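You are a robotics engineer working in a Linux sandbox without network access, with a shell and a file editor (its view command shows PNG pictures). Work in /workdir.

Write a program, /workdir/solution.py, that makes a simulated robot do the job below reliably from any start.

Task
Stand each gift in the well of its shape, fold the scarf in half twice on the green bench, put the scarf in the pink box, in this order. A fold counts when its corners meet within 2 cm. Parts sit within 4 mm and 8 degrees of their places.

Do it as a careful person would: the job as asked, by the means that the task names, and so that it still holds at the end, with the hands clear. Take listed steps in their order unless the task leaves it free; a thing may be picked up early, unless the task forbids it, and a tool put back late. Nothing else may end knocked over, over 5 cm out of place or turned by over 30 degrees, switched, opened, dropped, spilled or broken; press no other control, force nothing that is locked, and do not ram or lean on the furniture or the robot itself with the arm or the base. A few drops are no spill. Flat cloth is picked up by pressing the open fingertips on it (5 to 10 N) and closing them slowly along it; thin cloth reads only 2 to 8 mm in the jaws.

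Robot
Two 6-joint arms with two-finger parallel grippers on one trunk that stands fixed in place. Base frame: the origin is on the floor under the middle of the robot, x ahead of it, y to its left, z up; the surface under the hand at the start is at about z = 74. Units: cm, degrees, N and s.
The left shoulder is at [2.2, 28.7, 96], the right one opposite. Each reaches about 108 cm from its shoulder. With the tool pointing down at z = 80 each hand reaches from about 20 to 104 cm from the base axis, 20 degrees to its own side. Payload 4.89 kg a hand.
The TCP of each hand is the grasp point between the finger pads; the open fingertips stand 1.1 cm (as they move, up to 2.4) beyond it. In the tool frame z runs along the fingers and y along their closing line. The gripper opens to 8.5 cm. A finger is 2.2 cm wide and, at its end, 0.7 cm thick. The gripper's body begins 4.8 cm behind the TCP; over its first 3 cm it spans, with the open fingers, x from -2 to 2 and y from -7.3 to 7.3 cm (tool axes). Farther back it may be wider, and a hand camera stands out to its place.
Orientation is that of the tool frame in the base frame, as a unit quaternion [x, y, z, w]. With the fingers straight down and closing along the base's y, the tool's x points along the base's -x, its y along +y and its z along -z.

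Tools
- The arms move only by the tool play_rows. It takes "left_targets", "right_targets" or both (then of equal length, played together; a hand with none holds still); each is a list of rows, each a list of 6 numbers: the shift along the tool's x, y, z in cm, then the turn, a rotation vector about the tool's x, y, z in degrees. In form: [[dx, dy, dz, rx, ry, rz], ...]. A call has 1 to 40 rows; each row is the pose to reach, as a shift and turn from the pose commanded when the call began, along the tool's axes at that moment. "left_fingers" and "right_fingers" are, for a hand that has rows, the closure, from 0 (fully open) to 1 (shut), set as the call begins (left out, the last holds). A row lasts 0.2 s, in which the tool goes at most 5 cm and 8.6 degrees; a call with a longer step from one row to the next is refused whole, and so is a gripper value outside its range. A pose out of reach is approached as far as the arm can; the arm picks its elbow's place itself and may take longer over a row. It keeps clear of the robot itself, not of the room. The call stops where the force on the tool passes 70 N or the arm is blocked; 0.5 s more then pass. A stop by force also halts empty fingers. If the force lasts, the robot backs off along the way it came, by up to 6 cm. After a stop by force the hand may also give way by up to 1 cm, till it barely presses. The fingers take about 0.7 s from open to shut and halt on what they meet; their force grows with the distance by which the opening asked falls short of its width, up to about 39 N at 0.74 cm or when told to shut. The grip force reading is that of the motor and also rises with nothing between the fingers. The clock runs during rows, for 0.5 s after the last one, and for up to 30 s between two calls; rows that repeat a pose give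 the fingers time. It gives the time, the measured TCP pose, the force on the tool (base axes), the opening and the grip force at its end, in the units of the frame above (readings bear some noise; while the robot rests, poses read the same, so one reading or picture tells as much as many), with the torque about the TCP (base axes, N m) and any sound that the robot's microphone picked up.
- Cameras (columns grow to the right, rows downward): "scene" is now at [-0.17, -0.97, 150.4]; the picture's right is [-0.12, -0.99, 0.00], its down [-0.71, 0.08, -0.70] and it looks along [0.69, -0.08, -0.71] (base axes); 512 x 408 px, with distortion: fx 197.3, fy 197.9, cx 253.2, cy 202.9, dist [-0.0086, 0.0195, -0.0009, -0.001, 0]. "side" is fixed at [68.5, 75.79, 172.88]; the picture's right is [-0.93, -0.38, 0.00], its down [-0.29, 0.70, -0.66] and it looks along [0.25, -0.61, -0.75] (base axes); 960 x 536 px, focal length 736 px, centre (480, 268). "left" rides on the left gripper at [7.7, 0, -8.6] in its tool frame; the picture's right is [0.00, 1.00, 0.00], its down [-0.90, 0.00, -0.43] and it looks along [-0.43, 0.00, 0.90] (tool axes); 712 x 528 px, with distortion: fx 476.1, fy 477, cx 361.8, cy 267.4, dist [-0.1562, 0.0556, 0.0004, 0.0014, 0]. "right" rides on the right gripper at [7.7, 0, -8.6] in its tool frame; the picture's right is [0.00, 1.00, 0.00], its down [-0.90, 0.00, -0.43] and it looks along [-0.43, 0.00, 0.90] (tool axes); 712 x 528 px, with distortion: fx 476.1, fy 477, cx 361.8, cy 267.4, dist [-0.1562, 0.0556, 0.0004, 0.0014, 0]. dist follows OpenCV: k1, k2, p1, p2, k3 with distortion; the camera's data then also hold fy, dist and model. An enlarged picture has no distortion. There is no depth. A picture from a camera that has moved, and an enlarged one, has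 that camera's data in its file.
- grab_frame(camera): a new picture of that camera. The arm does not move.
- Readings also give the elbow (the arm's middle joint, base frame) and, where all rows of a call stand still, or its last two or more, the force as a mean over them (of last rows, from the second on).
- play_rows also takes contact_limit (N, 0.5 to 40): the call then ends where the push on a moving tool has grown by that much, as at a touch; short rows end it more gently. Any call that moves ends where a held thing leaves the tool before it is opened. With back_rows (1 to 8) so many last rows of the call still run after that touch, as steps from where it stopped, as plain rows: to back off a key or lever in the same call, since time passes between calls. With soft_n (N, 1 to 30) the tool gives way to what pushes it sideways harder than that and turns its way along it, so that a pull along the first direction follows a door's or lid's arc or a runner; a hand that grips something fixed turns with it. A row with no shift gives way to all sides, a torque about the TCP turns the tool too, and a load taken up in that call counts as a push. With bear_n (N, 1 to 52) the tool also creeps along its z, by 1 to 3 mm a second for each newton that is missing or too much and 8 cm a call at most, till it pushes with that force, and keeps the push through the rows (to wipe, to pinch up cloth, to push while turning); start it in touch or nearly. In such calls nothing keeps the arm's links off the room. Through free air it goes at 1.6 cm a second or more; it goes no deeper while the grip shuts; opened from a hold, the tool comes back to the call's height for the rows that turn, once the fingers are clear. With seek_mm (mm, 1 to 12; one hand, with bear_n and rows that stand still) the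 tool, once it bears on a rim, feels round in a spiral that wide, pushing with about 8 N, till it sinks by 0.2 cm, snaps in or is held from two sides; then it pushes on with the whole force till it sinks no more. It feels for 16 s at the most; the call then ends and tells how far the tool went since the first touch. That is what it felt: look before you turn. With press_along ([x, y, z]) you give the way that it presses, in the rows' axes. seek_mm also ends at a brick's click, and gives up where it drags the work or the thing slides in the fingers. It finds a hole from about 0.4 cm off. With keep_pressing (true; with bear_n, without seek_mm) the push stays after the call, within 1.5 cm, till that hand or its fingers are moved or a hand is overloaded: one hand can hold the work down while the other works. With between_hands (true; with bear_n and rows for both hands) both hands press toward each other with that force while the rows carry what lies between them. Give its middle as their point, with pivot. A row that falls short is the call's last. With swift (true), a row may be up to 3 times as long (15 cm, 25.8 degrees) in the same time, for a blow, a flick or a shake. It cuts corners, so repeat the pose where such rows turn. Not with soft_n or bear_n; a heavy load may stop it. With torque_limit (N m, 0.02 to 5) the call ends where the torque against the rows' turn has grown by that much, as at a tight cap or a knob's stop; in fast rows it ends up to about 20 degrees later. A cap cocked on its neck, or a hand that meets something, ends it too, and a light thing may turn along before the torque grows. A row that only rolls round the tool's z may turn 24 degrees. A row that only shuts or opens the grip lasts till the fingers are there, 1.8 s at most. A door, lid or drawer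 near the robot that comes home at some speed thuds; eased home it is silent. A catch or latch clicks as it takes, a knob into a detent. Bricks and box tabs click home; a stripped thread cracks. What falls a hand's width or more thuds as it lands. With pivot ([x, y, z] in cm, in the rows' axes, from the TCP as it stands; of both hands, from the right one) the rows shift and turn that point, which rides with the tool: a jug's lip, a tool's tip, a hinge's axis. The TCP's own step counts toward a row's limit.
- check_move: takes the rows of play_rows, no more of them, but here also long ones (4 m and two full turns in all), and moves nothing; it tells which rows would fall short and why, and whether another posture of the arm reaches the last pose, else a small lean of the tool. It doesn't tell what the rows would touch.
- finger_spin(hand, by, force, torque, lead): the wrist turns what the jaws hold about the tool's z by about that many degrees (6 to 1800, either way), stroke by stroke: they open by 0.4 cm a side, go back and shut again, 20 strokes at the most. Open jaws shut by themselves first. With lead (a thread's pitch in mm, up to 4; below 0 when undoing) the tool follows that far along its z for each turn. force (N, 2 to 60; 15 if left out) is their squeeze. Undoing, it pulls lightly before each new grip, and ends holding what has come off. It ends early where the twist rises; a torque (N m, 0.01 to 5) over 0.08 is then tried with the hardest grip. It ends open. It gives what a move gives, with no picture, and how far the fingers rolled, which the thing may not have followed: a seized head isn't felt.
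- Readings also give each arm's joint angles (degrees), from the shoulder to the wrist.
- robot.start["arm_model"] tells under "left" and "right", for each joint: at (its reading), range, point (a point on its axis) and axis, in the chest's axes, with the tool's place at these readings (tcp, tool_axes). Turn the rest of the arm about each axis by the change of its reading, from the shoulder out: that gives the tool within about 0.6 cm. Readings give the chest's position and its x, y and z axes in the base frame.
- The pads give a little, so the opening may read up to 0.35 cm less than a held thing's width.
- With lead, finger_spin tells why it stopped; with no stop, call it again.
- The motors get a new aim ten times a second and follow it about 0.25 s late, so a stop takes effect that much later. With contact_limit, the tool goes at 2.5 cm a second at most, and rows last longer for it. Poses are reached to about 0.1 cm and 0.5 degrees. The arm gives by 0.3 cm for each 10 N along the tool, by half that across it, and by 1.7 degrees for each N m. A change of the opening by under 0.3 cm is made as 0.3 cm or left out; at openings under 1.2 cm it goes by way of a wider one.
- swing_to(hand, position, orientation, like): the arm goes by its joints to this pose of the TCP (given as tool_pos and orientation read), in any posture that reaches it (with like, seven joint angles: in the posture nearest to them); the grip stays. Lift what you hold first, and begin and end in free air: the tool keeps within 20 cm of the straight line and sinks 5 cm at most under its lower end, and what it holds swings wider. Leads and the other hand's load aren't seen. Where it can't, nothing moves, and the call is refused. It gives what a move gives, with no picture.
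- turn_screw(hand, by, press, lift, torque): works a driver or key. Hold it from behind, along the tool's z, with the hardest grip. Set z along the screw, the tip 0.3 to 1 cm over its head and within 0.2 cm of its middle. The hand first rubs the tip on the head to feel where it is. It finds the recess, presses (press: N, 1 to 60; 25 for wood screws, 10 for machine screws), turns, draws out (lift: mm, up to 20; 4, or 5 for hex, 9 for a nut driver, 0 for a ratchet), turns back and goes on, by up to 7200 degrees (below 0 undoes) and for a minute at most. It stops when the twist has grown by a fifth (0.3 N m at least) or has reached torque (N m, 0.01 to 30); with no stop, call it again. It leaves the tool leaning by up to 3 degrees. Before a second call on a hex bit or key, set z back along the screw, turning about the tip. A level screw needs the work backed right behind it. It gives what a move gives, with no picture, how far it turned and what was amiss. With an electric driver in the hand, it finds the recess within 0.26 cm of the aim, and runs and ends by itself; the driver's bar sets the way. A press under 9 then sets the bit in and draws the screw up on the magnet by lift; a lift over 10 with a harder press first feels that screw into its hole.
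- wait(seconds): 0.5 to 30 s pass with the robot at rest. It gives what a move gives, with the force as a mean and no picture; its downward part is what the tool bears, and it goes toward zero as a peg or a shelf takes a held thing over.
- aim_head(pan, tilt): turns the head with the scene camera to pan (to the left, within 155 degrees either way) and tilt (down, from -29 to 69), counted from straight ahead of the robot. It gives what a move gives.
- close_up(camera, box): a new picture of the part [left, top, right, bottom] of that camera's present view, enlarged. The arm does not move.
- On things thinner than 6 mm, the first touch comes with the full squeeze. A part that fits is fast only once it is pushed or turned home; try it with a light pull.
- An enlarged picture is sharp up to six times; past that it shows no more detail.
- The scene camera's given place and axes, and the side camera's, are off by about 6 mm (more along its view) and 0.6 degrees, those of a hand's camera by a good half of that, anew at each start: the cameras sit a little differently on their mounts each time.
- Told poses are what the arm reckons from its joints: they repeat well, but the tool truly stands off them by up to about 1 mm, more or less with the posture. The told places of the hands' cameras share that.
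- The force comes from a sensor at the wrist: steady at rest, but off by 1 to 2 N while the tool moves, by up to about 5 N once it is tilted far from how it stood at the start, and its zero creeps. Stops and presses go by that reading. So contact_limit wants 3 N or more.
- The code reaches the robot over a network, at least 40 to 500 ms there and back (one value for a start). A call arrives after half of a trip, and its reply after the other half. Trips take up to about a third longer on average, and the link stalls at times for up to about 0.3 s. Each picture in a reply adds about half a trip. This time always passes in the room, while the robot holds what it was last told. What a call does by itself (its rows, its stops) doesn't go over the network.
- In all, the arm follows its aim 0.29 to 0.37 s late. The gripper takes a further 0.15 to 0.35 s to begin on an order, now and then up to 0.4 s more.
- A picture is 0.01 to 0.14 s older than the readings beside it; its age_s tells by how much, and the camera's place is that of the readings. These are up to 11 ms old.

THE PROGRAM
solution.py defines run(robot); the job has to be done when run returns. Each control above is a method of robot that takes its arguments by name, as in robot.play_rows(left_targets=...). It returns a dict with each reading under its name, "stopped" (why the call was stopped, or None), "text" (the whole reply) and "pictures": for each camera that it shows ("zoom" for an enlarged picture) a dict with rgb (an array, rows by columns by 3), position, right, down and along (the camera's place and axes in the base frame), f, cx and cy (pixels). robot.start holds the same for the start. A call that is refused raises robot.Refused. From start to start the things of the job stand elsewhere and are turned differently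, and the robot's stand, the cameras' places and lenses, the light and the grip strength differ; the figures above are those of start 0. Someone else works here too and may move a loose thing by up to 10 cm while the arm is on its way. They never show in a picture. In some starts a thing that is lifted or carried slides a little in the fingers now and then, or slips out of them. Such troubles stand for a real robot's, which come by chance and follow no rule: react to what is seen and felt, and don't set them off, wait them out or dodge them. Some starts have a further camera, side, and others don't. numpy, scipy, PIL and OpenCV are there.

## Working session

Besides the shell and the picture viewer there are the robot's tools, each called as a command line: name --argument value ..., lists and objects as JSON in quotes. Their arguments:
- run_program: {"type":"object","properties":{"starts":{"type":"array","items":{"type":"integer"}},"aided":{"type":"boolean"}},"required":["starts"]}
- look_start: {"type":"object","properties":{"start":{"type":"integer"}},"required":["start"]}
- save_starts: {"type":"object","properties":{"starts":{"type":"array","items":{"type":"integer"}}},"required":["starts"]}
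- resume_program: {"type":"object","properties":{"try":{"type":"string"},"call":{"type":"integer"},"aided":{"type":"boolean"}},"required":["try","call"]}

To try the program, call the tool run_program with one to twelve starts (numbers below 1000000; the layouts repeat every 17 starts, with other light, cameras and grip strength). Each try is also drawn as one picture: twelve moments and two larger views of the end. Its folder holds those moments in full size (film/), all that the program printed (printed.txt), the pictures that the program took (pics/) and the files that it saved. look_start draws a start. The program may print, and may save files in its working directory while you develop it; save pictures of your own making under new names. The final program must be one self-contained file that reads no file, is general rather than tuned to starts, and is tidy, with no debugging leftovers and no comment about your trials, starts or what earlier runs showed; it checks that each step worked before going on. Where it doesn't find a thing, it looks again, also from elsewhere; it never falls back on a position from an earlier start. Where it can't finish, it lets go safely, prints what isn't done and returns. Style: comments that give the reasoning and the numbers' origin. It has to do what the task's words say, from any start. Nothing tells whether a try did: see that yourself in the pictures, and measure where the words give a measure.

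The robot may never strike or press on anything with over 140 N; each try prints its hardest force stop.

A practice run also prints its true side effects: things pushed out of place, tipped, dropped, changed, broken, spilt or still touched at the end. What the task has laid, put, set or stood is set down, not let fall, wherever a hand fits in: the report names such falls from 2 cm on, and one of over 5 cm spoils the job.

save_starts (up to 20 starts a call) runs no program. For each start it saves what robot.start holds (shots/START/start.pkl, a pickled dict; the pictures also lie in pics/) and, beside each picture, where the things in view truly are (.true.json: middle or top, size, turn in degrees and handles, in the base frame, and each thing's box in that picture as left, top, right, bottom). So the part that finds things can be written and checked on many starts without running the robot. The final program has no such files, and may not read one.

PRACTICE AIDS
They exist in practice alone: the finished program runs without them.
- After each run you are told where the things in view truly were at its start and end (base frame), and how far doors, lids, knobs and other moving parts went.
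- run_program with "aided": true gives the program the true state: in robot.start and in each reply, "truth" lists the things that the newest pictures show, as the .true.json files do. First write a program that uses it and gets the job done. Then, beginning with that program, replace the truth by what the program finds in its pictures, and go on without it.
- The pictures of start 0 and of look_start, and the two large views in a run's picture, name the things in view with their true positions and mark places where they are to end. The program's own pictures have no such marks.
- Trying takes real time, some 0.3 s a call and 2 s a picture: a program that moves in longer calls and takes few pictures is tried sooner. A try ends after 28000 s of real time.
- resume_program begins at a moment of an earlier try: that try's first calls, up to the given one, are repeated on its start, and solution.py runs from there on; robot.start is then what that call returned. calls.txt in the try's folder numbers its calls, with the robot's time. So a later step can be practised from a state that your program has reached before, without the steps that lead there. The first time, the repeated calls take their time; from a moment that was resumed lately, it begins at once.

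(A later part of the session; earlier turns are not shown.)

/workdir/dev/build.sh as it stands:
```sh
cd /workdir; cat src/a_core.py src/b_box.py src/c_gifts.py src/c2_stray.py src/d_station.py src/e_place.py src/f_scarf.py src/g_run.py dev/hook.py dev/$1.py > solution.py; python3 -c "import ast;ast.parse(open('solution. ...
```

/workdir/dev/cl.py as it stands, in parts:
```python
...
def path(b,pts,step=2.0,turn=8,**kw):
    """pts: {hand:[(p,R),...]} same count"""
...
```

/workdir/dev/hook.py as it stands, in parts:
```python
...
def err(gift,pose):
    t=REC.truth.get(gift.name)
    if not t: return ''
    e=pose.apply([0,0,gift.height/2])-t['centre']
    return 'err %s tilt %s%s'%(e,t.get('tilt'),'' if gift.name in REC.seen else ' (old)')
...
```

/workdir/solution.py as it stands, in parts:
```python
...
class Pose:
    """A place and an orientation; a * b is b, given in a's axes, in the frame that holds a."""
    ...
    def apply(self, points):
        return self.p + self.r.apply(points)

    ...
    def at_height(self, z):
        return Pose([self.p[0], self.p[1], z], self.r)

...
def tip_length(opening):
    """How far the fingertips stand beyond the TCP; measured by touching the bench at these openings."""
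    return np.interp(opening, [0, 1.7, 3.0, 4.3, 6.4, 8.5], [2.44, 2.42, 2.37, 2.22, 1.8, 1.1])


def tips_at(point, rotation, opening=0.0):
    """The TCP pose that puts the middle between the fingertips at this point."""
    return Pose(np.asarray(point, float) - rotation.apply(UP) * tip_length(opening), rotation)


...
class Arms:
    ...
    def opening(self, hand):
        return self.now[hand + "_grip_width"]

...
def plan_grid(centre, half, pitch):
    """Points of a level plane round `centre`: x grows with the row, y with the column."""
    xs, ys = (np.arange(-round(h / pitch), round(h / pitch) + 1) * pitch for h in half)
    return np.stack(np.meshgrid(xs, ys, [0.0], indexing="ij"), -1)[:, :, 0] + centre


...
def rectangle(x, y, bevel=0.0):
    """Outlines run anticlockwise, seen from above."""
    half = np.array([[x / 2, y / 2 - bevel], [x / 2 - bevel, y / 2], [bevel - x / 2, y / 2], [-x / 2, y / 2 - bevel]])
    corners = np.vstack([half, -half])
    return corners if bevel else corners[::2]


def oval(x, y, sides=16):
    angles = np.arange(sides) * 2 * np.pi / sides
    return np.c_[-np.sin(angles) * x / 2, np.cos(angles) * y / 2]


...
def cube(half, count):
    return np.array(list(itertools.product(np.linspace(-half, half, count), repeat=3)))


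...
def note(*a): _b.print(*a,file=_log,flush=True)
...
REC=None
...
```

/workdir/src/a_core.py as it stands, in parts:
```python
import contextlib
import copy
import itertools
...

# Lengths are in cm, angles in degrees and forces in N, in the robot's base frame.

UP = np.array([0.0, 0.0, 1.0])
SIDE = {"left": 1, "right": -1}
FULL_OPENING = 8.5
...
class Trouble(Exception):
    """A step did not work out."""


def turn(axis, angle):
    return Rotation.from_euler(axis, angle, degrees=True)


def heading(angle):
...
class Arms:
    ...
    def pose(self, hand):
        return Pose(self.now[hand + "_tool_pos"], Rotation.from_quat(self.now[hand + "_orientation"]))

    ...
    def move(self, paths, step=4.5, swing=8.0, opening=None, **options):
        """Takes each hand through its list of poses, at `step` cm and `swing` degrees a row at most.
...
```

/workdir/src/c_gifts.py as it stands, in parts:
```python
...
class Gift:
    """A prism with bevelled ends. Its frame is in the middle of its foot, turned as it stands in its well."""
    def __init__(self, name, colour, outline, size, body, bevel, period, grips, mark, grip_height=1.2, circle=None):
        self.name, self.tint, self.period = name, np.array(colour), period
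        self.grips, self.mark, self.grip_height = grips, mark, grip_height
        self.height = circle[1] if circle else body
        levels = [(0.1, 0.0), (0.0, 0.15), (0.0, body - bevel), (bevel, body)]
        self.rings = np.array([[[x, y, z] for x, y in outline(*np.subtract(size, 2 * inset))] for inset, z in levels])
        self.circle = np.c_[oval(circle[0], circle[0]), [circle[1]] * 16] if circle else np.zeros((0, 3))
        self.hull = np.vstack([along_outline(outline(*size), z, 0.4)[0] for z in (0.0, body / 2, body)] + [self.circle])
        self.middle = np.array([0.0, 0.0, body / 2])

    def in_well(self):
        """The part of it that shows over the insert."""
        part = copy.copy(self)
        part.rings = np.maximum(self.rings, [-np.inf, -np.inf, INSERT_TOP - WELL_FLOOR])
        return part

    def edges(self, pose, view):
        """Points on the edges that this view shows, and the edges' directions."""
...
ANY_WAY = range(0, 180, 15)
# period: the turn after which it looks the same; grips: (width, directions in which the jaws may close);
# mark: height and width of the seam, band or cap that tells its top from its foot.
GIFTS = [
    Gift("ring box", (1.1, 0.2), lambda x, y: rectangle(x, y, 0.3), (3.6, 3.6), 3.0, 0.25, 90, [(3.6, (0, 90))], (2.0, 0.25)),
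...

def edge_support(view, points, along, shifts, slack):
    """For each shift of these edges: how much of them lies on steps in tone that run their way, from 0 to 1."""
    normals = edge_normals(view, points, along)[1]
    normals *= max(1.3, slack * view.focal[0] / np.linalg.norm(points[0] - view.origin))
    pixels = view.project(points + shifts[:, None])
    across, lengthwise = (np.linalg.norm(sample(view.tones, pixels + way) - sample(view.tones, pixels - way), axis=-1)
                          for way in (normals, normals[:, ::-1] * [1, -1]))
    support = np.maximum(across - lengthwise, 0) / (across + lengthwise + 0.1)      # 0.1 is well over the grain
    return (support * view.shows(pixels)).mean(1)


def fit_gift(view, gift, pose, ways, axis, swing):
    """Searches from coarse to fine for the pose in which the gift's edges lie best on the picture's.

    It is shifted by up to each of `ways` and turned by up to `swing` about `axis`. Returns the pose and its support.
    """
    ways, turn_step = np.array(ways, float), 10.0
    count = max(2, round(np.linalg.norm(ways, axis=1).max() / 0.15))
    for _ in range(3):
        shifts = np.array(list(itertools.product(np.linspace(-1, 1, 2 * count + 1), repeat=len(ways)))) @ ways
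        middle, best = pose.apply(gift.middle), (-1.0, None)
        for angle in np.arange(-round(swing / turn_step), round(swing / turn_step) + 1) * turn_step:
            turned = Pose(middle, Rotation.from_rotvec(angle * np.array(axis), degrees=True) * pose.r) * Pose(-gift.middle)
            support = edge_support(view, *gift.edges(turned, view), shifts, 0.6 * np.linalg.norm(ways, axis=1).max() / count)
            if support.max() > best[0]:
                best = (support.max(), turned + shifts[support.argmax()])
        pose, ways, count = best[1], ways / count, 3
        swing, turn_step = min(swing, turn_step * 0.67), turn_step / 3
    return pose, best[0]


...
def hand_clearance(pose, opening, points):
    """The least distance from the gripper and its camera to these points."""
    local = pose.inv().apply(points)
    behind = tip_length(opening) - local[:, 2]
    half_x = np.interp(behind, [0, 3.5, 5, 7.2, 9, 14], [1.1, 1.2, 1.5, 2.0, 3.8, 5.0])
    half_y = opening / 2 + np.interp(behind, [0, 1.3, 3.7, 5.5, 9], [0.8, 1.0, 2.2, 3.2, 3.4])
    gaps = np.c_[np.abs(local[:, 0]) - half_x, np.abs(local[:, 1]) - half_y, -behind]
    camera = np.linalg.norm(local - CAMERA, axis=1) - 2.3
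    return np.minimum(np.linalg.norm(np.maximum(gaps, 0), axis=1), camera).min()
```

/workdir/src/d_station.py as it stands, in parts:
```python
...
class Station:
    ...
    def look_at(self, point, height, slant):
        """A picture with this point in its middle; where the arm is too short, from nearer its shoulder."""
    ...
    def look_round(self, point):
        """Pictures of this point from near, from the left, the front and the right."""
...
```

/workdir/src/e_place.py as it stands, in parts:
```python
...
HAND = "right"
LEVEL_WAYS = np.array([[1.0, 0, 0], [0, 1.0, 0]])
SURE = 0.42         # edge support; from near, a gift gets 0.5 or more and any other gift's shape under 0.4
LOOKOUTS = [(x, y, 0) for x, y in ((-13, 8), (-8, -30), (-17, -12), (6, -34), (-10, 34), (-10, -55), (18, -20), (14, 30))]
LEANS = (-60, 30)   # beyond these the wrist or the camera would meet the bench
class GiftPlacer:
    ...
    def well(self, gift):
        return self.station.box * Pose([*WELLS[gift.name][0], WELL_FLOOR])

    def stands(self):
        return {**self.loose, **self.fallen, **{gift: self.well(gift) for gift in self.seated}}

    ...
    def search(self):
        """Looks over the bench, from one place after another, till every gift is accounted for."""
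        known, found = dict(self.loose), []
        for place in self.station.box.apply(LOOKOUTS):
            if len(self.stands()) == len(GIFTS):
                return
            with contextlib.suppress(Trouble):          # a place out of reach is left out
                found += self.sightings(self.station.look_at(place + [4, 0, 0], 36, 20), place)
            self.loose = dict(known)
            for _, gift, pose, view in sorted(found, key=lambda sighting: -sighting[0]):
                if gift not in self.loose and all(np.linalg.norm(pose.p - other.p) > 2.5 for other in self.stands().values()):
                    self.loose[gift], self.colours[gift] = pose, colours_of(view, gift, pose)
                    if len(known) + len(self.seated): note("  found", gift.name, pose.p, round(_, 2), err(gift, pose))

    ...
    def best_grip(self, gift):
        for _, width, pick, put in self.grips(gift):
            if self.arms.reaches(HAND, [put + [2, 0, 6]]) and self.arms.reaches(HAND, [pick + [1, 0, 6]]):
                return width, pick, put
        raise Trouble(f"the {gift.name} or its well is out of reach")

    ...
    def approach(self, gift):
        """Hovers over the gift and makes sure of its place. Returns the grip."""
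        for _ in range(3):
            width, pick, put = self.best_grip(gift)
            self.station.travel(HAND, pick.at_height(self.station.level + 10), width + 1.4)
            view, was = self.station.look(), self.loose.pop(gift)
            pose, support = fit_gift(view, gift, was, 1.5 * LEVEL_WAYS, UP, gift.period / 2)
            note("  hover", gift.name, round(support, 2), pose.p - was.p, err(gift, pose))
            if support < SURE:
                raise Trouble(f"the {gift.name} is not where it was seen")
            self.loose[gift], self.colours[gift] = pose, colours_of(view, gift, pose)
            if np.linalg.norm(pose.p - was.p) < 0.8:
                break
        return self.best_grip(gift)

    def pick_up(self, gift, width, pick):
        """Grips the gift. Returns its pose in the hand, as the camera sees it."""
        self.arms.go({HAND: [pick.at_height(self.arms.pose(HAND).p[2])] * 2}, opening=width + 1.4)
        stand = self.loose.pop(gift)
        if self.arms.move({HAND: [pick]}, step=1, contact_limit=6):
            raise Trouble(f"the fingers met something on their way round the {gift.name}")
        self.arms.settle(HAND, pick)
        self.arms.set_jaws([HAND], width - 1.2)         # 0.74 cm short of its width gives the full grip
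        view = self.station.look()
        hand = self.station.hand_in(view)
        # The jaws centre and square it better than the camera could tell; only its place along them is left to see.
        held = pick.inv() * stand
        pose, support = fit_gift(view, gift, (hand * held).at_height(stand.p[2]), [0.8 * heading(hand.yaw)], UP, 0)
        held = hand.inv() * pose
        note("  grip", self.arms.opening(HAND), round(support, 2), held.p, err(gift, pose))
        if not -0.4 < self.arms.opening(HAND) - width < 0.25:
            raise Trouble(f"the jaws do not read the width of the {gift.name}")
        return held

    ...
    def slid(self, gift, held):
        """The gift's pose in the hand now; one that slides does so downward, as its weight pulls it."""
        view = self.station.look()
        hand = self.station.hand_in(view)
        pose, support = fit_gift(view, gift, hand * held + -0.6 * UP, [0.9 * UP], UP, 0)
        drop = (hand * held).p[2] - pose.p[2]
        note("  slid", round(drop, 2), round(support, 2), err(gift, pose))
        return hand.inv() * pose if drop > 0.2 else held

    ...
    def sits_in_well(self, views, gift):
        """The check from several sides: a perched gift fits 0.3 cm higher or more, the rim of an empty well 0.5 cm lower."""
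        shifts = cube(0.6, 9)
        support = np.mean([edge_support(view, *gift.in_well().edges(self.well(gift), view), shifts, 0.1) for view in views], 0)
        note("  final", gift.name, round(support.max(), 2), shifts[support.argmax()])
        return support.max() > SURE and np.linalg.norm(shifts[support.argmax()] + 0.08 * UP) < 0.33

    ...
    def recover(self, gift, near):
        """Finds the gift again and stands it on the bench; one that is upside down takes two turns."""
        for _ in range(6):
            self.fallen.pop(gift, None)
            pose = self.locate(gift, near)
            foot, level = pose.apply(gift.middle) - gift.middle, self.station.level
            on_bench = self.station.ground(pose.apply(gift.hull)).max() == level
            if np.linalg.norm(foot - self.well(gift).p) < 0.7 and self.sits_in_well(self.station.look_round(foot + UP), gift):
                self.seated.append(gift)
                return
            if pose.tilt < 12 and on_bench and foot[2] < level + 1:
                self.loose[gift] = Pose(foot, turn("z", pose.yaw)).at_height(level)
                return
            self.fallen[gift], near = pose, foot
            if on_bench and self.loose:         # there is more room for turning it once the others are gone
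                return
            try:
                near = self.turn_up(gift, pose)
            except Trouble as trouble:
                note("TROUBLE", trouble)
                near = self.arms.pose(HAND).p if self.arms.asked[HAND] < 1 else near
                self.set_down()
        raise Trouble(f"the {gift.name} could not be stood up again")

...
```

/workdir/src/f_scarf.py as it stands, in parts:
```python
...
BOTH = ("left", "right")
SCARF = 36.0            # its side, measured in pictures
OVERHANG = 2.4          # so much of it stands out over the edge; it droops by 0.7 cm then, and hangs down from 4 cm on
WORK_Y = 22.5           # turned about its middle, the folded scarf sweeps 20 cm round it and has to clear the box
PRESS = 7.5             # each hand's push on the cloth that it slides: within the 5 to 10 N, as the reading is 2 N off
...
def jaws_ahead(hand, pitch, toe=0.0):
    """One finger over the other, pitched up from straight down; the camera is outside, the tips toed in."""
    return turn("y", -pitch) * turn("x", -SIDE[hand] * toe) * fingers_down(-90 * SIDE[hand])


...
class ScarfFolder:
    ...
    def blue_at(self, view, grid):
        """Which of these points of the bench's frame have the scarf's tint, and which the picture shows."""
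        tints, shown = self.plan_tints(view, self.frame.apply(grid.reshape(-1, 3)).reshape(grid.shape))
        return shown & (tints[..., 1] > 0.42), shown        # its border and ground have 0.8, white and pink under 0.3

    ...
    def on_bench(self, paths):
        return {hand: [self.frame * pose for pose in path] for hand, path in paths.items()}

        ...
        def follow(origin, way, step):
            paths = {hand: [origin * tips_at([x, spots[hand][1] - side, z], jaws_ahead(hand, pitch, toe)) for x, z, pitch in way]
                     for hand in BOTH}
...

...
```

```bash
cd /workdir; cat src/f_scarf.py src/g_run.py; cat dev/sum2.py
```

```text
# ---------------------------------------------------------------- steps 2 and 3: the scarf
# A pinch from above gathers the cloth and crumples its corners. So the hem to be lifted is first slid out over the
# bench's front edge, where the jaws can take it flat, by its two faces.
# Poses are in the bench's frame: its origin is on that edge, x leads in over the bench, y to the left.

BOTH = ("left", "right")
SCARF = 36.0            # its side, measured in pictures
OVERHANG = 2.4          # so much of it stands out over the edge; it droops by 0.7 cm then, and hangs down from 4 cm on
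WORK_Y = 22.5           # turned about its middle, the folded scarf sweeps 20 cm round it and has to clear the box
PRESS = 7.5             # each hand's push on the cloth that it slides: within the 5 to 10 N, as the reading is 2 N off
CELL = 0.15             # of the plan views


class Piece:
    """The scarf as it lies: the smallest rectangle round it, and its two near corners."""

    def __init__(self, points):
        (x, y), sides, angle = cv2.minAreaRect(points[:, :2].astype(np.float32))
        sides = np.add(sides, CELL)             # the points are the middles of cells
        self.depth, self.width = sides if abs(wrap(angle, 180)) < 45 else sides[::-1]
        self.pose = Pose([x, y, 0], turn("z", wrap(angle, 90)))
        # Ripples bend the hems, so each corner is taken from the 4 cm of hem on either side of it.
        local = self.pose.inv().apply(points)
        self.corners = {}
        for hand, side in SIDE.items():
            inward = np.c_[local[:, 0] + self.depth / 2, self.width / 2 - side * local[:, 1]]
            x, y = (np.median([inward[np.abs(inward[:, 1 - axis] - at) < 0.3, axis].min(initial=9) for at in (1.8, 2.6, 3.4)])
                    for axis in (0, 1))
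            self.corners[hand] = self.pose.apply([x - CELL / 2 - self.depth / 2, side * (self.width / 2 - y + CELL / 2), 0])
        across = self.corners["left"] - self.corners["right"]
        self.hem = Pose(self.corners["right"] + across / 2, turn("z", -np.degrees(np.arctan2(across[0], across[1]))))

    def measures(self, depth, width):
        """Corners that miss each other by 2 cm make a fold 1 cm too deep, or 2 cm too wide."""
        return abs(self.depth - depth) < 1.2 and abs(self.width - width) < 2.0


def jaws_ahead(hand, pitch, toe=0.0):
    """One finger over the other, pitched up from straight down; the camera is outside, the tips toed in."""
    return turn("y", -pitch) * turn("x", -SIDE[hand] * toe) * fingers_down(-90 * SIDE[hand])


def pressing(x, y, yaw, lean=0.0):
    """The open fingertips on the cloth at this place."""
    return tips_at([x, y, 0], fingers_down(yaw, lean), FULL_OPENING)


def largest_patch(mask):
    count, labels, stats, _ = cv2.connectedComponentsWithStats(mask.astype(np.uint8))
    return labels == 1 + stats[1:, cv2.CC_STAT_AREA].argmax() if count > 1 else np.zeros(mask.shape, bool)


def border(grid, inside, shown):
    """The straight line on which `inside` begins, going down the grid's rows: a point and a direction, or None."""
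    rows, columns = inside.argmax(0), np.arange(inside.shape[1])
    clear = (rows > 0) & shown[rows - 1, columns]
    if clear.sum() > len(columns) / 2:
        slope, first = theilslopes(rows[clear] - 0.5, columns[clear], method="joint")[:2]
        down, across = grid[1, 0] - grid[0, 0], grid[0, 1] - grid[0, 0]
        if np.median(np.abs(first + slope * columns - rows + 0.5)[clear]) * np.linalg.norm(down) < 0.2:
            return grid[0, 0] + first * down, unit(across + slope * down)
    return None


def frame_on(line, y):
    """The frame with its y axis on this line and its origin at this y."""
    point, way = line
    return Pose(point + way * (y - point[1]) / way[1], turn("z", -np.degrees(np.arctan(way[0] / way[1]))))


class ScarfFolder:
    def __init__(self, station):
        self.station, self.arms = station, station.arms
        self.frame = self.find_edge()

    # ---- looking

    def plan_tints(self, view, grid):
        """The tints at these points against the bench's, and which of the points the picture shows."""
        pixels = view.project(grid)
        tints = tint(sample(view.tones, pixels)) - self.station.bench_tint(view)
        return cv2.GaussianBlur(tints.astype(np.float32), (0, 0), 1), view.shows(pixels) & (pixels[..., 1] < FINGER_ROW)

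    def blue_at(self, view, grid):
        """Which of these points of the bench's frame have the scarf's tint, and which the picture shows."""
        tints, shown = self.plan_tints(view, self.frame.apply(grid.reshape(-1, 3)).reshape(grid.shape))
        return shown & (tints[..., 1] > 0.42), shown        # its border and ground have 0.8, white and pink under 0.3

    def find_edge(self):
        """The bench's frame: on the line where the green ends before the box, abreast of the box's left wall."""
        box = self.station.box
        y = box.apply([0, BOX_SIZE[1] / 2, 0])[1]
        for ahead in (-20, -28, -14):
            place = box.p + [ahead, 8, 0]
            grid = plan_grid(place + [-5, 0, 0], (12, 16), CELL)
            tints, shown = self.plan_tints(self.station.look_at(place, 36, 0), grid)
            line = border(grid, largest_patch(shown & (np.linalg.norm(tints, axis=-1) < 0.13)), shown)
            if line:
                note("edge", frame_on(line, y).p[0] + CELL / 2, y, line[1][0] / line[1][1])
                return frame_on(line, y)
        raise Trouble("the bench's front edge was not found")

    def far_corner(self, expected):
        """From over the half-made fold: the far right corner, as a frame with its y axis along the far hem."""
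        view = self.station.look()
        grids = (plan_grid(expected + [0, 7.5, 0], (4, 6), CELL / 3)[::-1],
                 plan_grid(expected + [-4.5, 0, 0], (2.5, 3.5), CELL / 3).swapaxes(0, 1))
        hem, side = (border(grid, *self.blue_at(view, grid)) for grid in grids)
        note("  far corner", expected, hem and frame_on(hem, expected[1]).p, hem and frame_on(hem, 0).yaw, side and side[0][1] + side[1][1] * (expected[0] - side[0][0]) / side[1][0])
        if not (hem and side):
            return Pose(expected)
        return frame_on(hem, side[0][1] + side[1][1] * (expected[0] - side[0][0]) / side[1][0])

    def measure(self, near, height=0.1):
        """Looks at the scarf, from more places if need be, till all of its outline has been seen."""
        self.station.park("left")
        grid = plan_grid(np.array([30.0, 10.0, height]), (37.5, 45), CELL)
        box = self.frame.inv() * self.station.box
        known = grid[..., 1] < box.apply([0, INSERT_EDGE - 1, 0])[1]        # the gifts' colours are kept out
        blue = np.zeros(known.shape, bool)
        elsewhere = [np.array([x, y, 0.0]) for x, y in ((15, 25), (40, 25), (10, -10), (45, -10))]
        for _ in range(5):
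            seen_blue, shown = self.blue_at(self.station.look_at(self.frame.apply(near + np.array([5, -5, 0])), 46, 24), grid)
            blue |= seen_blue & ~known
            known |= shown
            patch = cv2.morphologyEx(blue.astype(np.uint8), cv2.MORPH_OPEN, np.ones((3, 3)))
            patch = largest_patch(cv2.morphologyEx(patch, cv2.MORPH_CLOSE, np.ones((11, 11))))   # bridges the stripe
            unseen = (cv2.dilate(patch.astype(np.uint8), np.ones((7, 7))) > 0) & ~known
            if patch.sum() * CELL ** 2 < 40:
                near = elsewhere.pop(0) if elsewhere else near
            elif unseen.any():
                near = np.median(grid[unseen], 0)
            else:
                piece = Piece(grid[patch])
                note("  piece", piece.pose.p[:2], round(piece.pose.yaw, 1), round(piece.depth, 2), round(piece.width, 2), "near", piece.corners["left"][:2], piece.corners["right"][:2], "views", _ + 1)
                peek(self, "true", False)
                return piece
        raise Trouble("the scarf was not found")

    # ---- sliding it over the bench

    def on_bench(self, paths):
        return {hand: [self.frame * pose for pose in path] for hand, path in paths.items()}

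    def close_in(self, goals, opening):
        """Brings the hands to these poses, each from its own side, so that the arms keep clear of each other."""
        for hand in sorted(goals, reverse=True):        # the right hand first: it is still over the scarf, looking
            self.station.travel(hand, goals[hand] + [0, 10 * SIDE[hand], 0], opening)
        self.arms.go({hand: [goal] * 2 for hand, goal in goals.items()})

    def hands_off(self, hands=BOTH):
        """Lifts the hands and parts them again."""
        shifts = {hand: ([0, 0, 3], [-1, 3 * SIDE[hand], 8], [-3, 10 * SIDE[hand], 11]) for hand in hands}
        self.arms.go({hand: [self.arms.pose(hand) + shift for shift in shifts[hand]] for hand in hands}, step=3)

    def slide(self, grips, way, spread=0.0):
        """Presses the open fingertips on the scarf and takes it along `way`, a list of its poses.

        `grips` are the hands' poses in the scarf's own frame; `spread` moves them apart to draw it smooth.
        """
        self.close_in({hand: self.frame * way[0] * grip + 5 * UP for hand, grip in grips.items()}, FULL_OPENING)
        self.arms.go(self.on_bench({hand: [way[0] * grip + 1.6 * UP] * 2 for hand, grip in grips.items()}), step=3)
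        paths = {}
        for hand, grip in grips.items():
            self.arms.touch(hand, 3.0)
            grip = grip.at_height(self.arms.pose(hand).p[2] - self.frame.p[2])
            # The first three rows stand still while the push builds up.
            paths[hand] = [way[0] * grip] * 3 + [pose * (grip + [0, SIDE[hand] * spread, 0]) for pose in way[1:]]
        stopped = self.arms.move(self.on_bench(paths), step=1.5, bear_n=PRESS)
        note("  slid", stopped, [(self.arms.now[h + "_wrist_force"], self.arms.pose(h).p - (self.frame * paths[h][-1]).p) for h in paths])
        self.hands_off()

    def line_up(self, piece, grips, spread=0.0):
        """Slides the scarf till its near corners stand out over the edge. Returns how it lies then.

        `grips(outward)` gives the hands' poses from the middle of the near hem.
        """
        goal = Pose([-OVERHANG, WORK_Y, 0])
        for attempt in range(5):
            if all(abs(corner[0] + OVERHANG) < 0.5 for corner in piece.corners.values()) and abs(piece.hem.p[1] - WORK_Y) < 2:
                if attempt or not spread:
                    return piece
            self.slide(grips(piece.hem.p[0] > -OVERHANG - 1), [piece.hem, goal], spread)
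            piece = self.measure(goal.p + [piece.depth / 2, 0, 0])
        raise Trouble("the scarf could not be lined up with the bench's edge")

    def quarter_turn(self, piece, grips, xs):
        """Turns the piece clockwise till its right side hangs over the edge; its middle passes through `xs` meanwhile."""
        shares = np.linspace(0, 1, 11)          # the cloth ends 0.3 cm behind the fingers
        xs = np.interp(shares, np.linspace(0, 1, len(xs) + 2), [piece.pose.p[0], *xs, piece.width / 2 - OVERHANG - 0.3])
        ys = np.interp(shares, [0, 0.3], [piece.pose.p[1], WORK_Y])
        self.slide(grips, [Pose([x, y, 0], turn("z", piece.pose.yaw * (1 - share) - 90 * share))
                           for x, y, share in zip(xs, ys, shares)])
        turned = {hand: Pose([piece.width / 2, 0, 0], turn("z", -90)) * grip for hand, grip in grips.items()}
        return self.measure(np.array([piece.width / 2, WORK_Y, 0])), lambda outward: turned

    # ---- lifting it

    def take_hem(self, spots, rotation):
        """Shuts each hand on the overhanging cloth, its fingertips at its (x, y). Tells whether all caught it.

        `rotation(hand, pitch)` is how the hand is turned; at over 56 degrees the left wrist may meet the trunk.
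        """
        def at(out, z, pitch=56, limit=-0.1):
            return {hand: self.frame * tips_at([min(x - out, limit), y, z], rotation(hand, pitch)) for hand, (x, y) in spots.items()}

        def through(*stations):
            return {hand: [poses[hand] for poses in stations] for hand in spots}

        self.close_in(at(1, 14, 25), 7.25)
        self.arms.go(through(at(0.5, 3, 49), at(0.5, 3, 49)))
        # Closing, the lower finger would meet the drooping hem end on and tuck it under. So it first goes below it,
        # close to the bench, and lifts it level; then the hand draws back by as much as that finger still comes forward.
        under, lifted, shut = at(-3, -0.6), at(-0.55, 0.6), at(0, 0.4)
        self.arms.go(through(at(0, -0.6), at(0, -0.6), under, under), step=1.5)
        self.arms.move(through(*[under] * 4), opening=2.5)
        peek(self, "under")
        self.arms.move(through(lifted, lifted), step=0.5)
        peek(self, "lifted")
        self.arms.move(through(*[shut] * 5), opening=0.0)
        note("  hem", [(self.arms.opening(h), self.arms.now[h + "_wrist_force"], self.arms.pose(h).p - shut[h].p) for h in spots])
        peek(self, "gripped")
        if all(0.06 < self.arms.opening(hand) < 1.0 for hand in spots):         # cloth reads 0.15, nothing 0
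            return True
        self.arms.set_jaws(spots, 7.25)
        self.arms.go(through(at(0.5, 3, 49), at(1, 14, 25)))
        self.hands_off(spots)
        return False

    def bring_to_grip(self, piece, grips, spread, spots, rotation):
        """Lines the piece up and takes its hem at `spots(piece)`; where the jaws miss it, looks and tries again."""
        for _ in range(3):
            piece = self.line_up(piece, grips, spread)
            if self.take_hem(spots(piece), rotation):
                return spots(piece)
            piece = self.measure(piece.pose.p)
        raise Trouble("the jaws did not catch the scarf's hem")

    def fold(self, piece, grips, spread, bite, toe, short):
        """Lays the near corners on the far ones.

        `bite` is how much of them goes into the jaws, `short` how far before the far corners the jaws let go.
        """
        def inside_corners(piece):
            return {hand: (x + bite, y - 1.6 * SIDE[hand]) for hand, (x, y, _) in piece.corners.items()}

        spots = self.bring_to_grip(piece, grips, spread, inside_corners, lambda hand, pitch: jaws_ahead(hand, pitch, toe))
        side = spots["right"][1] - 1.6

        def follow(origin, way, step):
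            paths = {hand: [origin * tips_at([x, spots[hand][1] - side, z], jaws_ahead(hand, pitch, toe)) for x, z, pitch in way]
                     for hand in BOTH}
            self.arms.go(self.on_bench(paths), step=step)

        # Drawn out taut, the scarf slides toward the robot till its middle lies some 2.3 cm in from the edge.
        out = (-12.5, 6.5, 18)          # x, z and pitch
        follow(Pose([0, side, 0]), [(-3.2, 1.2, 42), out, out], 1.5)
        far = Pose([SCARF - bite - np.hypot(*out[:2]) - 0.25, side, 0])         # the last is its sag
        # The way over leaves the cloth 3 cm of slack, so that the crease lags behind its place till the last stroke.
        follow(far + [-SCARF / 2, 0, 0], [(-13.3, 8, 18), (-9.1, 11.6, 18), (-3.8, 13.5, 18), (2, 13.5, 16), (2, 13.5, 16)], 2)
        far = self.far_corner(far.p + 0.1 * UP).at_height(0)
        peek(self, "top", False)
        # Held closer to the bench, the corners would be bent round the fingertips and stay curled. From here the last
        # 4 cm of cloth lean over and lie down flat, as far beyond the fingertips as these are high.
        end = (-short, 3.1, -8)
        follow(far, [(-11.6, 11.7, 5), (-7.6, 9, 0), (-5, 6, -5), (-1 - short, 4.2, -8), end, end], 2)
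        peek(self, "over")
        self.arms.move({hand: [self.arms.pose(hand)] * 4 for hand in BOTH}, opening=FULL_OPENING)
        self.hands_off()
        return self.measure(np.array([11, WORK_Y, 0]))

    # ---- the three steps

    def first_fold(self):
        def grips(outward):         # cloth that is pushed ahead of the fingers ripples, so they hold its leading side
            return {hand: pressing(4.5 if outward else SCARF - 4.5, 11.5 * SIDE[hand], 0) for hand in BOTH}

        piece = self.fold(self.measure(np.array([18.0, 25.0, 0.0])), grips, spread=0.45, bite=1.2, toe=0, short=2.25)
        if not piece.measures(SCARF / 2, SCARF):
            raise Trouble("the corners of the first fold do not meet")
        return piece

    def second_fold(self, piece):
        # Each hand has a fingertip near the open corners, where the lower layer would else lag behind and pucker.
        ends = {"left": pressing(3.3, 11, -45), "right": pressing(2.2, -14, 90)}
        piece, grips = self.quarter_turn(piece, ends, (16.3, 18.4, 18.8, 18.0))
        piece = self.fold(piece, grips, spread=0, bite=1.35, toe=15, short=2.45)
        if not piece.measures(SCARF / 2, SCARF / 2):
            raise Trouble("the corners of the second fold do not meet")
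        return piece

    def pack(self, piece):
        """Takes all four layers near their open corner and lays the scarf in the box, far corner first."""
        # One hand turns it, both fingertips along the open side; flattening the creases would push the top layer out.
        piece, grips = self.quarter_turn(piece, {"right": pressing(1.2, -3.5, 90)}, (11.8, 10.6, 9.0))
        note("TURNED", self.arms.now["clock"], REC.n)
        self.station.follow_box()
        start = self.bring_to_grip(piece, grips, 0, lambda piece: {"right": (-0.3, piece.corners["right"][1] + 3.2)},
                                   lambda hand, pitch: jaws_ahead("left", pitch))["right"]
        start = np.array([*start, 0.4])

        # Hanging from there, the scarf runs away from the fingers at 32 degrees to its side. It is bent about the
        # level line across that way, so that it neither twists nor fans out.
        def hung(point, bend, yaw=0):
            bent = Rotation.from_rotvec(bend * heading(32 + 90), degrees=True) * jaws_ahead("left", 90)
            return tips_at(point, turn("z", yaw) * bent)

        lift = [hung(start + along * heading(32) + up * UP, bend)
                for along, up, bend in ((0.5, 4, 40), (4.5, 12, 70), (7, 19, 85), (7, 24, 85))]
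        self.arms.go(self.on_bench({"right": lift}), step=2)
        peek(self, "hang")
        box, end = self.station.box, COMPARTMENT + [5.1, -5.7, 0]
        lay = [box * hung(end + along * heading(32 + 90) + up * UP, bend, 90)
               for along, up, bend in ((28, 24, 85), (26, 20, 85), (19, 16, 80), (12, 10, 75), (5, 5.2, 70))]
        last = [box * tips_at(end + shift, turn("z", 90) * jaws_ahead("left", pitch))
                for shift, pitch in (([0, 0, 2.4], 22), ([0, -1.5, 6], 20), ([0, -2, 14], 10))]
        self.arms.go({"right": lay[:2]}, step=2.5, swing=6)
        self.arms.go({"right": lay[2:] + last[:1]}, step=1.5)
        peek(self, "laid")
        self.arms.move({"right": last[:1] * 4}, opening=5)
        self.arms.go({"right": last[1:]}, step=2)
        piece = self.measure(self.frame.inv().apply(box.apply(COMPARTMENT)), BOX_FLOOR + 0.3)
        outline = (box.inv() * self.frame * piece.pose).apply(along_outline(rectangle(piece.depth, piece.width), 0, 2)[0])
        note("  in box", np.abs(outline - COMPARTMENT).max(0))
        if np.abs(outline - COMPARTMENT).max() > BOX_SIZE[0] / 2 or not piece.measures(SCARF / 2, SCARF / 2):
            raise Trouble("the scarf does not lie folded inside the box")


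# ---------------------------------------------------------------- the job

def run(robot):
    station = Station(robot)
    to_do = ["standing the gifts in their wells", "the first fold", "the second fold", "putting the scarf in the box"]
    try:
        station.survey()
        GiftPlacer(station).run()
        to_do.pop(0)
        folder = ScarfFolder(station)
        piece = folder.first_fold()
        note("FOLD 1", station.arms.now["clock"], REC.n)
        to_do.pop(0)
        piece = folder.second_fold(piece)
        note("FOLD 2", station.arms.now["clock"], REC.n)
        to_do.pop(0)
        folder.pack(piece)
        note("DONE", station.arms.now["clock"], REC.n)
    except (Trouble, robot.Refused) as trouble:
        note("TROUBLE", trouble, REC.n)
        print(f"Not done: {', '.join(to_do)}. Reason: {trouble}.")
    try:
        station.clear_hands()
    except (Trouble, robot.Refused) as trouble:
        print(f"The hands could not be parked: {trouble}.")
import sys,glob,re,numpy as np
for r in sorted(glob.glob(f'/workdir/runs/{sys.argv[1]}_*')):
    L=open(r+'/log.txt').read().split('\n'); out=[]; last=None; st={}
    for l in L:
        m=re.match(r'\s+(\w+) (\[\[.*\]\]) d (\[.*\])',l)
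        if m: last=(m[1],np.array(eval(m[2])),eval(m[3])); st[m[1]]=last
        if l.startswith('FOLD 1'): out.append('f1 %.1f'%max(last[2][2],last[2][3]))
        for k in ('FOLD 2','TURNED','DONE'):
            if l.startswith(k):
                if k=='DONE': out.append('grip %.1f hang %.1f'%(max(st['gripped'][2]),max(st['hang'][2])))
                out.append('%s %.1f'%(k,max(last[2]))+(' '+str(np.round(last[1][:3,:2]-last[1][3,:2],1).tolist()) if k!='TURNED' else ''))
    print(r[-4:],'|'.join(out),'slides',sum(l.startswith('  slid None') for l in L),'hems',sum(l.startswith('  hem') for l in L))
    for l in L:
        if re.search('TROUBLE|STOP|SOUND|MOVED',l) and 't-shirt' not in l: print('      ',l[:170])
```

```bash
cd /workdir; cp -r src dev/src_before_final
python3 - <<'E'
import re
def sub(f,a,b):
    s=open(f).read(); assert s.count(a)==1,(f,a,s.count(a)); open(f,'w').write(s.replace(a,b))
sub('src/a_core.py','import contextlib\n','''"""Stands the seven gifts in their wells, folds the scarf in half twice and lays it in the pink box.

The box is found by matching a drawing of it. Its wells then calibrate the right hand's camera, which measures all else.
Each gift is known by its outline and tint, and is looked at again before the grip, in the jaws and in its well; one that
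has been moved or has fallen is found anew and stood up. The scarf is slid till a hem stands out over the bench's edge,
taken there by its two faces and laid over; its outline is measured after every step.

Lengths are in cm, angles in degrees and forces in N, in the robot's base frame unless a section says otherwise.
"""
import contextlib
''')
sub('src/a_core.py','''
# Lengths are in cm, angles in degrees and forces in N, in the robot's base frame.

UP''','''
UP''')
sub('src/f_scarf.py','''        stopped = self.arms.move(self.on_bench(paths), step=1.5, bear_n=PRESS)
        note("  slid", stopped,''','''        self.arms.move(self.on_bench(paths), step=1.5, bear_n=PRESS)        # how far it came along, the next picture tells
        note("  slid", None,''')
sub('src/e_place.py','''                    if len(known) + len(self.seated): note("  found"''','''                    note("  found"''')
sub('src/e_place.py','''            except Trouble as trouble:
                note("TROUBLE", trouble)
                near = self.arms.pose(HAND).p if''','''            except Trouble as trouble:
                note("TROUBLE", trouble)
                report(trouble)
                near = self.arms.pose(HAND).p if''')
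sub('src/e_place.py','''                    note("TROUBLE", trouble)
                    near = self.loose''','''                    note("TROUBLE", trouble)
                    report(trouble)
                    near = self.loose''')
sub('src/e_place.py','''                note("TROUBLE", trouble)

    def run''','''                note("TROUBLE", trouble)
                report(trouble)

    def run''')
sub('src/a_core.py','''    """A step did not work out."""

''','''    """A step did not work out."""


def report(trouble):
    print(f"Trying again, as {trouble}.")

''')
E
cat > dev/final.sh <<'E'
cd /workdir; cat src/a_core.py src/b_box.py src/c_gifts.py src/c2_stray.py src/d_station.py src/e_place.py src/f_scarf.py src/g_run.py | grep -vE '^\s*(note|peek)\(' > solution.py
python3 -c "import ast;ast.parse(open('solution.py').read())"; grep -nE 'note\(|peek\(|REC|err\(|truth|open\(' solution.py; (python3 -m pyflakes solution.py 2>/dev/null); wc solution.py; md5sum solution.py; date
E
sh dev/final.sh; awk 'length>124{print FILENAME": "FNR": "length": "$0}' solution.py; which pyflakes flake8 pylint; python3 -m pyflakes --version
```

```text
 1395  9436 75790 solution.py
c858c9ba2201f562ce590e79ade3a03f  solution.py
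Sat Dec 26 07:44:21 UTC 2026
solution.py: 420: 126:     Gift("ring box", (1.1, 0.2), lambda x, y: rectangle(x, y, 0.3), (3.6, 3.6), 3.0, 0.25, 90, [(3.6, (0, 90))], (2.0, 0.25)),
solution.py: 424: 129:     Gift("brooch box", (-0.65, -0.3), lambda x, y: oval(x, y, 6), (4.0, 4.0), 2.7, 0.3, 60, [(3.46, (0, 60, 120))], (1.8, 0.25)),
solution.py: 455: 125:             support = edge_support(view, *gift.edges(turned, view), shifts, 0.6 * np.linalg.norm(ways, axis=1).max() / count)
solution.py: 634: 128:             self.arms.move({hand: [pose.at_height(self.level + 3.5)] for hand, pose in over.items()}, step=0.5, contact_limit=4)
solution.py: 744: 127:                     pose, support = fit_gift(view, gift, Pose(spot).at_height(box.p[2]), 1.5 * LEVEL_WAYS, UP, gift.period / 2)
solution.py: 759: 126:                 if gift not in self.loose and all(np.linalg.norm(pose.p - other.p) > 2.5 for other in self.stands().values()):
solution.py: 770: 125:                     grid = np.vstack([plan_grid(np.array([*point[:2], self.station.level + z]), (13, 15), 0.4).reshape(-1, 3)
solution.py: 904: 134:         """A quick check from above. On the rim it would stand 1 cm higher, which the slanting camera sees as a shift of half that."""
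solution.py: 910: 125:         """The check from several sides: a perched gift fits 0.3 cm higher or more, the rim of an empty well 0.5 cm lower."""
solution.py: 912: 127:         support = np.mean([edge_support(view, *gift.in_well().edges(self.well(gift), view), shifts, 0.1) for view in views], 0)
solution.py: 1008: 126:             if np.linalg.norm(foot - self.well(gift).p) < 0.7 and self.sits_in_well(self.station.look_round(foot + UP), gift):
solution.py: 1088: 126:             x, y = (np.median([inward[np.abs(inward[:, 1 - axis] - at) < 0.3, axis].min(initial=9) for at in (1.8, 2.6, 3.4)])
solution.py: 1182: 126:             seen_blue, shown = self.blue_at(self.station.look_at(self.frame.apply(near + np.array([5, -5, 0])), 46, 24), grid)
solution.py: 1236: 126:             if all(abs(corner[0] + OVERHANG) < 0.5 for corner in piece.corners.values()) and abs(piece.hem.p[1] - WORK_Y) < 2:
solution.py: 1261: 133:             return {hand: self.frame * tips_at([min(x - out, limit), y, z], rotation(hand, pitch)) for hand, (x, y) in spots.items()}
solution.py: 1303: 129:             paths = {hand: [origin * tips_at([x, spots[hand][1] - side, z], jaws_ahead(hand, pitch, toe)) for x, z, pitch in way]
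solution.py: 1312: 127:         follow(far + [-SCARF / 2, 0, 0], [(-13.3, 8, 18), (-9.1, 11.6, 18), (-3.8, 13.5, 18), (2, 13.5, 16), (2, 13.5, 16)], 2)which: no pyflakes in (/usr/local/sbin:/usr/local/bin:/usr/sbin:/usr/bin:/sbin:/bin)
which: no flake8 in (/usr/local/sbin:/usr/local/bin:/usr/sbin:/usr/bin:/sbin:/bin)
which: no pylint in (/usr/local/sbin:/usr/local/bin:/usr/sbin:/usr/bin:/sbin:/bin)
python3.13: No module named pyflakes
```

```bash
cd /workdir
python3 - <<'E'
def sub(f,a,b):
    f='src/'+f; s=open(f).read(); assert s.count(a)==1,(f,a,s.count(a)); open(f,'w').write(s.replace(a,b))
sub('c_gifts.py','''# period: the turn after which it looks the same; grips: (width, directions in which the jaws may close);
# mark: height and width of the seam, band or cap that tells its top from its foot.
''','''# Tints and sizes were measured in pictures from several sides, the widths also with the jaws.
# period: the turn after which it looks the same; grips: (width, directions in which the jaws may close);
# mark: height and width of the seam, band or cap that tells its top from its foot; circle: a cap or bore on top.
''')
sub('c_gifts.py','''(3.6, 3.6), 3.0, 0.25, 90, [(3.6, (0, 90))], (2.0, 0.25)),
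    Gift("pill box", (0.25, -0.1), oval, (3.2, 3.2), 2.4, 0.15, 0, [(3.2, ANY_WAY)], (1.6, 0.25)),
    Gift("scarf ring", (0.15, 0.1), oval, (2.2, 2.2), 2.4, 0.05, 0, [(2.2, ANY_WAY)], None, circle=(1.36, 2.4)),
    Gift("locket box", (-0.15, 0.9), oval, (2.8, 4.2), 2.6, 0.35, 180, [(2.8, (0,)), (4.2, (90,))], (1.75, 0.25)),
    Gift("brooch box", (-0.65, -0.3), lambda x, y: oval(x, y, 6), (4.0, 4.0), 2.7, 0.3, 60, [(3.46, (0, 60, 120))], (1.8, 0.25)),
    Gift("scent bottle", (0.8, 0.3), lambda x, y: rectangle(x, y, 0.3), (1.8, 3.8), 3.25, 0.25, 180,
         [(1.8, (0,)), (3.8, (90,))], (3.8, 0.9), circle=(1.1, 4.3)),
    Gift("lipstick case", (0.1, 0.05), lambda x, y: rectangle(x, y, 0.15), (2.1, 2.1), 6.4, 0.1, 90, [(2.1, (0, 90))],
         (2.6, 0.75), grip_height=3.3),
''','''(3.6, 3.6), body=3.0, bevel=0.25,
         period=90, grips=[(3.6, (0, 90))], mark=(2.0, 0.25)),
    Gift("pill box", (0.25, -0.1), oval, (3.2, 3.2), body=2.4, bevel=0.15,
         period=0, grips=[(3.2, ANY_WAY)], mark=(1.6, 0.25)),
    Gift("scarf ring", (0.15, 0.1), oval, (2.2, 2.2), body=2.4, bevel=0.05,
         period=0, grips=[(2.2, ANY_WAY)], mark=None, circle=(1.36, 2.4)),
    Gift("locket box", (-0.15, 0.9), oval, (2.8, 4.2), body=2.6, bevel=0.35,
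         period=180, grips=[(2.8, (0,)), (4.2, (90,))], mark=(1.75, 0.25)),
    Gift("brooch box", (-0.65, -0.3), lambda x, y: oval(x, y, 6), (4.0, 4.0), body=2.7, bevel=0.3,
         period=60, grips=[(3.46, (0, 60, 120))], mark=(1.8, 0.25)),
    Gift("scent bottle", (0.8, 0.3), lambda x, y: rectangle(x, y, 0.3), (1.8, 3.8), body=3.25, bevel=0.25,
         period=180, grips=[(1.8, (0,)), (3.8, (90,))], mark=(3.8, 0.9), circle=(1.1, 4.3)),
    Gift("lipstick case", (0.1, 0.05), lambda x, y: rectangle(x, y, 0.15), (2.1, 2.1), body=6.4, bevel=0.1,
         period=90, grips=[(2.1, (0, 90))], mark=(2.6, 0.75), grip_height=3.3),
''')
sub('c_gifts.py','''        middle, best = pose.apply(gift.middle), (-1.0, None)
''','''        slack = 0.6 * np.linalg.norm(ways, axis=1).max() / count        # a good half of the grid's pitch
        middle, best = pose.apply(gift.middle), (-1.0, None)
''')
sub('c_gifts.py','shifts, 0.6 * np.linalg.norm(ways, axis=1).max() / count)','shifts, slack)')
sub('c_gifts.py','''    behind = tip_length(opening) - local[:, 2]
''','''    behind = tip_length(opening) - local[:, 2]          # its outline, by the given sizes, from the fingertips back
''')
sub('d_station.py','''            self.arms.move({hand: [pose.at_height(self.level + 3.5)] for hand, pose in over.items()}, step=0.5, contact_limit=4)
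''','''            down = {hand: [pose.at_height(self.level + 3.5)] for hand, pose in over.items()}
            self.arms.move(down, step=0.5, contact_limit=4)
''')
sub('e_place.py','''                    pose, support = fit_gift(view, gift, Pose(spot).at_height(box.p[2]), 1.5 * LEVEL_WAYS, UP, gift.period / 2)
''','''                    guess = Pose(spot).at_height(box.p[2])
                    pose, support = fit_gift(view, gift, guess, 1.5 * LEVEL_WAYS, UP, gift.period / 2)
''')
sub('e_place.py','''                if gift not in self.loose and all(np.linalg.norm(pose.p - other.p) > 2.5 for other in self.stands().values()):
''','''                taken = any(np.linalg.norm(pose.p - other.p) <= 2.5 for other in self.stands().values())
                if gift not in self.loose and not taken:
''')
sub('e_place.py','''                    grid = np.vstack([plan_grid(np.array([*point[:2], self.station.level + z]), (13, 15), 0.4).reshape(-1, 3)
                                      for z in np.arange(1.0, 4.5, 0.4)])
''','''                    layer = plan_grid(np.array([*point[:2], self.station.level]), (13, 15), 0.4).reshape(-1, 3)
                    grid = np.vstack([layer + z * UP for z in np.arange(1.0, 4.5, 0.4)])
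''')
sub('e_place.py','''"""A quick check from above. On the rim it would stand 1 cm higher, which the slanting camera sees as a shift of half that."""''',
 '''"""A quick check from above. On the rim it would stand 1 cm higher, to the slanting camera a shift of 0.5 cm."""''')
sub('e_place.py','''"""The check from several sides: a perched gift fits 0.3 cm higher or more, the rim of an empty well 0.5 cm lower."""
        shifts = cube(0.6, 9)
        support = np.mean([edge_support(view, *gift.in_well().edges(self.well(gift), view), shifts, 0.1) for view in views], 0)
''','''"""The check from several sides: a perched gift fits 0.3 cm higher or more, an empty well's rim 0.5 cm lower."""
        shifts, part = cube(0.6, 9), gift.in_well()
        support = np.mean([edge_support(view, *part.edges(self.well(gift), view), shifts, 0.1) for view in views], 0)
''')
sub('e_place.py','''            if np.linalg.norm(foot - self.well(gift).p) < 0.7 and self.sits_in_well(self.station.look_round(foot + UP), gift):
''','''            at_well = np.linalg.norm(foot - self.well(gift).p) < 0.7
            if at_well and self.sits_in_well(self.station.look_round(foot + UP), gift):
''')
sub('e_place.py','''LOOKOUTS = [''','''# Places to look at, in the box's frame: before it and at the wells' end first, then all round it.
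LOOKOUTS = [''')
sub('f_scarf.py','''            x, y = (np.median([inward[np.abs(inward[:, 1 - axis] - at) < 0.3, axis].min(initial=9) for at in (1.8, 2.6, 3.4)])
                    for axis in (0, 1))
''','''            x, y = (np.median([inward[np.abs(inward[:, 1 - axis] - at) < 0.3, axis].min(initial=9)
                               for at in (1.8, 2.6, 3.4)]) for axis in (0, 1))
''')
sub('f_scarf.py','''            seen_blue, shown = self.blue_at(self.station.look_at(self.frame.apply(near + np.array([5, -5, 0])), 46, 24), grid)
''','''            view = self.station.look_at(self.frame.apply(near + np.array([5, -5, 0])), 46, 24)
            seen_blue, shown = self.blue_at(view, grid)
''')
sub('f_scarf.py','''            if all(abs(corner[0] + OVERHANG) < 0.5 for corner in piece.corners.values()) and abs(piece.hem.p[1] - WORK_Y) < 2:
                if attempt or not spread:
                    return piece
''','''            stands_out = all(abs(corner[0] + OVERHANG) < 0.5 for corner in piece.corners.values())
            if stands_out and abs(piece.hem.p[1] - WORK_Y) < 2 and (attempt or not spread):
                return piece
''')
sub('f_scarf.py','''            return {hand: self.frame * tips_at([min(x - out, limit), y, z], rotation(hand, pitch)) for hand, (x, y) in spots.items()}
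''','''            return {hand: self.frame * tips_at([min(x - out, -0.1), y, z], rotation(hand, pitch))      # short of the edge
                    for hand, (x, y) in spots.items()}
''')
sub('f_scarf.py','def at(out, z, pitch=56, limit=-0.1):','def at(out, z, pitch=56):')
sub('f_scarf.py','''            paths = {hand: [origin * tips_at([x, spots[hand][1] - side, z], jaws_ahead(hand, pitch, toe)) for x, z, pitch in way]
                     for hand in BOTH}
''','''            paths = {hand: [origin * tips_at([x, spots[hand][1] - side, z], jaws_ahead(hand, pitch, toe))
                            for x, z, pitch in way] for hand in BOTH}
''')
sub('f_scarf.py','''        follow(far + [-SCARF / 2, 0, 0], [(-13.3, 8, 18), (-9.1, 11.6, 18), (-3.8, 13.5, 18), (2, 13.5, 16), (2, 13.5, 16)], 2)
''','''        top = (2, 13.5, 16)
        follow(far + [-SCARF / 2, 0, 0], [(-13.3, 8, 18), (-9.1, 11.6, 18), (-3.8, 13.5, 18), top, top], 2)
''')
E
sh dev/final.sh; awk 'length>124{print FILENAME": "FNR": "length": "$0}' solution.py
python3 - <<'E'
# unused names
import ast,collections
t=ast.parse(open('/workdir/solution.py').read())
loads=collections.Counter(n.id for n in ast.walk(t) if isinstance(n,ast.Name) and isinstance(n.ctx,ast.Load))
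attrs=collections.Counter(n.attr for n in ast.walk(t) if isinstance(n,ast.Attribute) and isinstance(n.ctx,ast.Load))
for n in ast.walk(t):
    if isinstance(n,(ast.FunctionDef,ast.ClassDef)) and not loads[n.name] and not attrs[n.name] and not n.name.startswith('__'): print('unused def',n.name)
    if isinstance(n,(ast.Import,ast.ImportFrom)):
        for a in n.names:
            if not loads[a.asname or a.name]: print('unused import',a.name)
    if isinstance(n,ast.Attribute) and isinstance(n.ctx,ast.Store) and not attrs[n.attr]: print('unused attr',n.attr)
    if isinstance(n,ast.FunctionDef):
        l={m.id for m in ast.walk(n) if isinstance(m,ast.Name) and isinstance(m.ctx,ast.Load)}
        s={m.id for m in ast.walk(n) if isinstance(m,ast.Name) and isinstance(m.ctx,ast.Store)}|{a.arg for a in n.args.args}
        u=s-l-{'_','self'}
        if u: print(n.name,'unused',u)
for n in t.body:
    if isinstance(n,ast.Assign):
        for m in ast.walk(n):
            if isinstance(m,ast.Name) and isinstance(m.ctx,ast.Store) and not loads[m.id]: print('unused const',m.id)
import builtins
defined={m.id for m in ast.walk(t) if isinstance(m,ast.Name) and isinstance(m.ctx,ast.Store)}|{a.arg for m in ast.walk(t) if isinstance(m,(ast.FunctionDef,ast.Lambda)) for a in m.args.args+([m.args.kwarg] if m.args.kwarg else [])}|{m.name for m in ast.walk(t) if isinstance(m,(ast.FunctionDef,ast.ClassDef,ast.ExceptHandler))}|{a.asname or a.name for m in ast.walk(t) if isinstance(m,(ast.Import,ast.ImportFrom)) for a in m.names}|set(dir(builtins))
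print('undefined',set(loads)-defined)
E
python3 -c "import sys; sys.path.insert(0,'/workdir'); import solution"
```

```text
 1410  9530 76611 solution.py
66a204022bee0d0ec10e5b2aa06943a0  solution.py
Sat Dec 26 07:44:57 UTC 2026
approach unused {'put'}
pick_up unused {'support'}
slid unused {'support'}
unused attr height
undefined {'stations'}
```

```bash
cd /workdir
python3 - <<'E'
def sub(f,a,b):
    f='src/'+f if '/' not in f else f; s=open(f).read(); assert s.count(a)==1,(f,a,s.count(a)); open(f,'w').write(s.replace(a,b))
sub('e_place.py','''            width, pick, put = self.best_grip(gift)
            self.station.travel''','''            width, pick, _ = self.best_grip(gift)
            self.station.travel''')
sub('e_place.py','pose, support = fit_gift(view, gift, (hand * held).at_height','pose, _ = fit_gift(view, gift, (hand * held).at_height')
sub('e_place.py','self.arms.opening(HAND), round(support, 2), held.p','self.arms.opening(HAND), round(_, 2), held.p')
sub('e_place.py','pose, support = fit_gift(view, gift, hand * held + -0.6','pose, _ = fit_gift(view, gift, hand * held + -0.6')
sub('e_place.py','round(drop, 2), round(support, 2)','round(drop, 2), round(_, 2)')
sub('c_gifts.py','''        self.height = circle[1] if circle else body
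''','')
sub('dev/hook.py','gift.height/2','gift.hull[:,2].max()/2')
E
sh dev/final.sh; python3 -c "import sys; sys.path.insert(0,'/workdir'); import solution"; rm -rf __pycache__; cp solution.py dev/final_v1.py
```

```text
 1409  9523 76545 solution.py
7f732e7eed153061e57ac664b656c20d  solution.py
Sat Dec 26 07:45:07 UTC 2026
```

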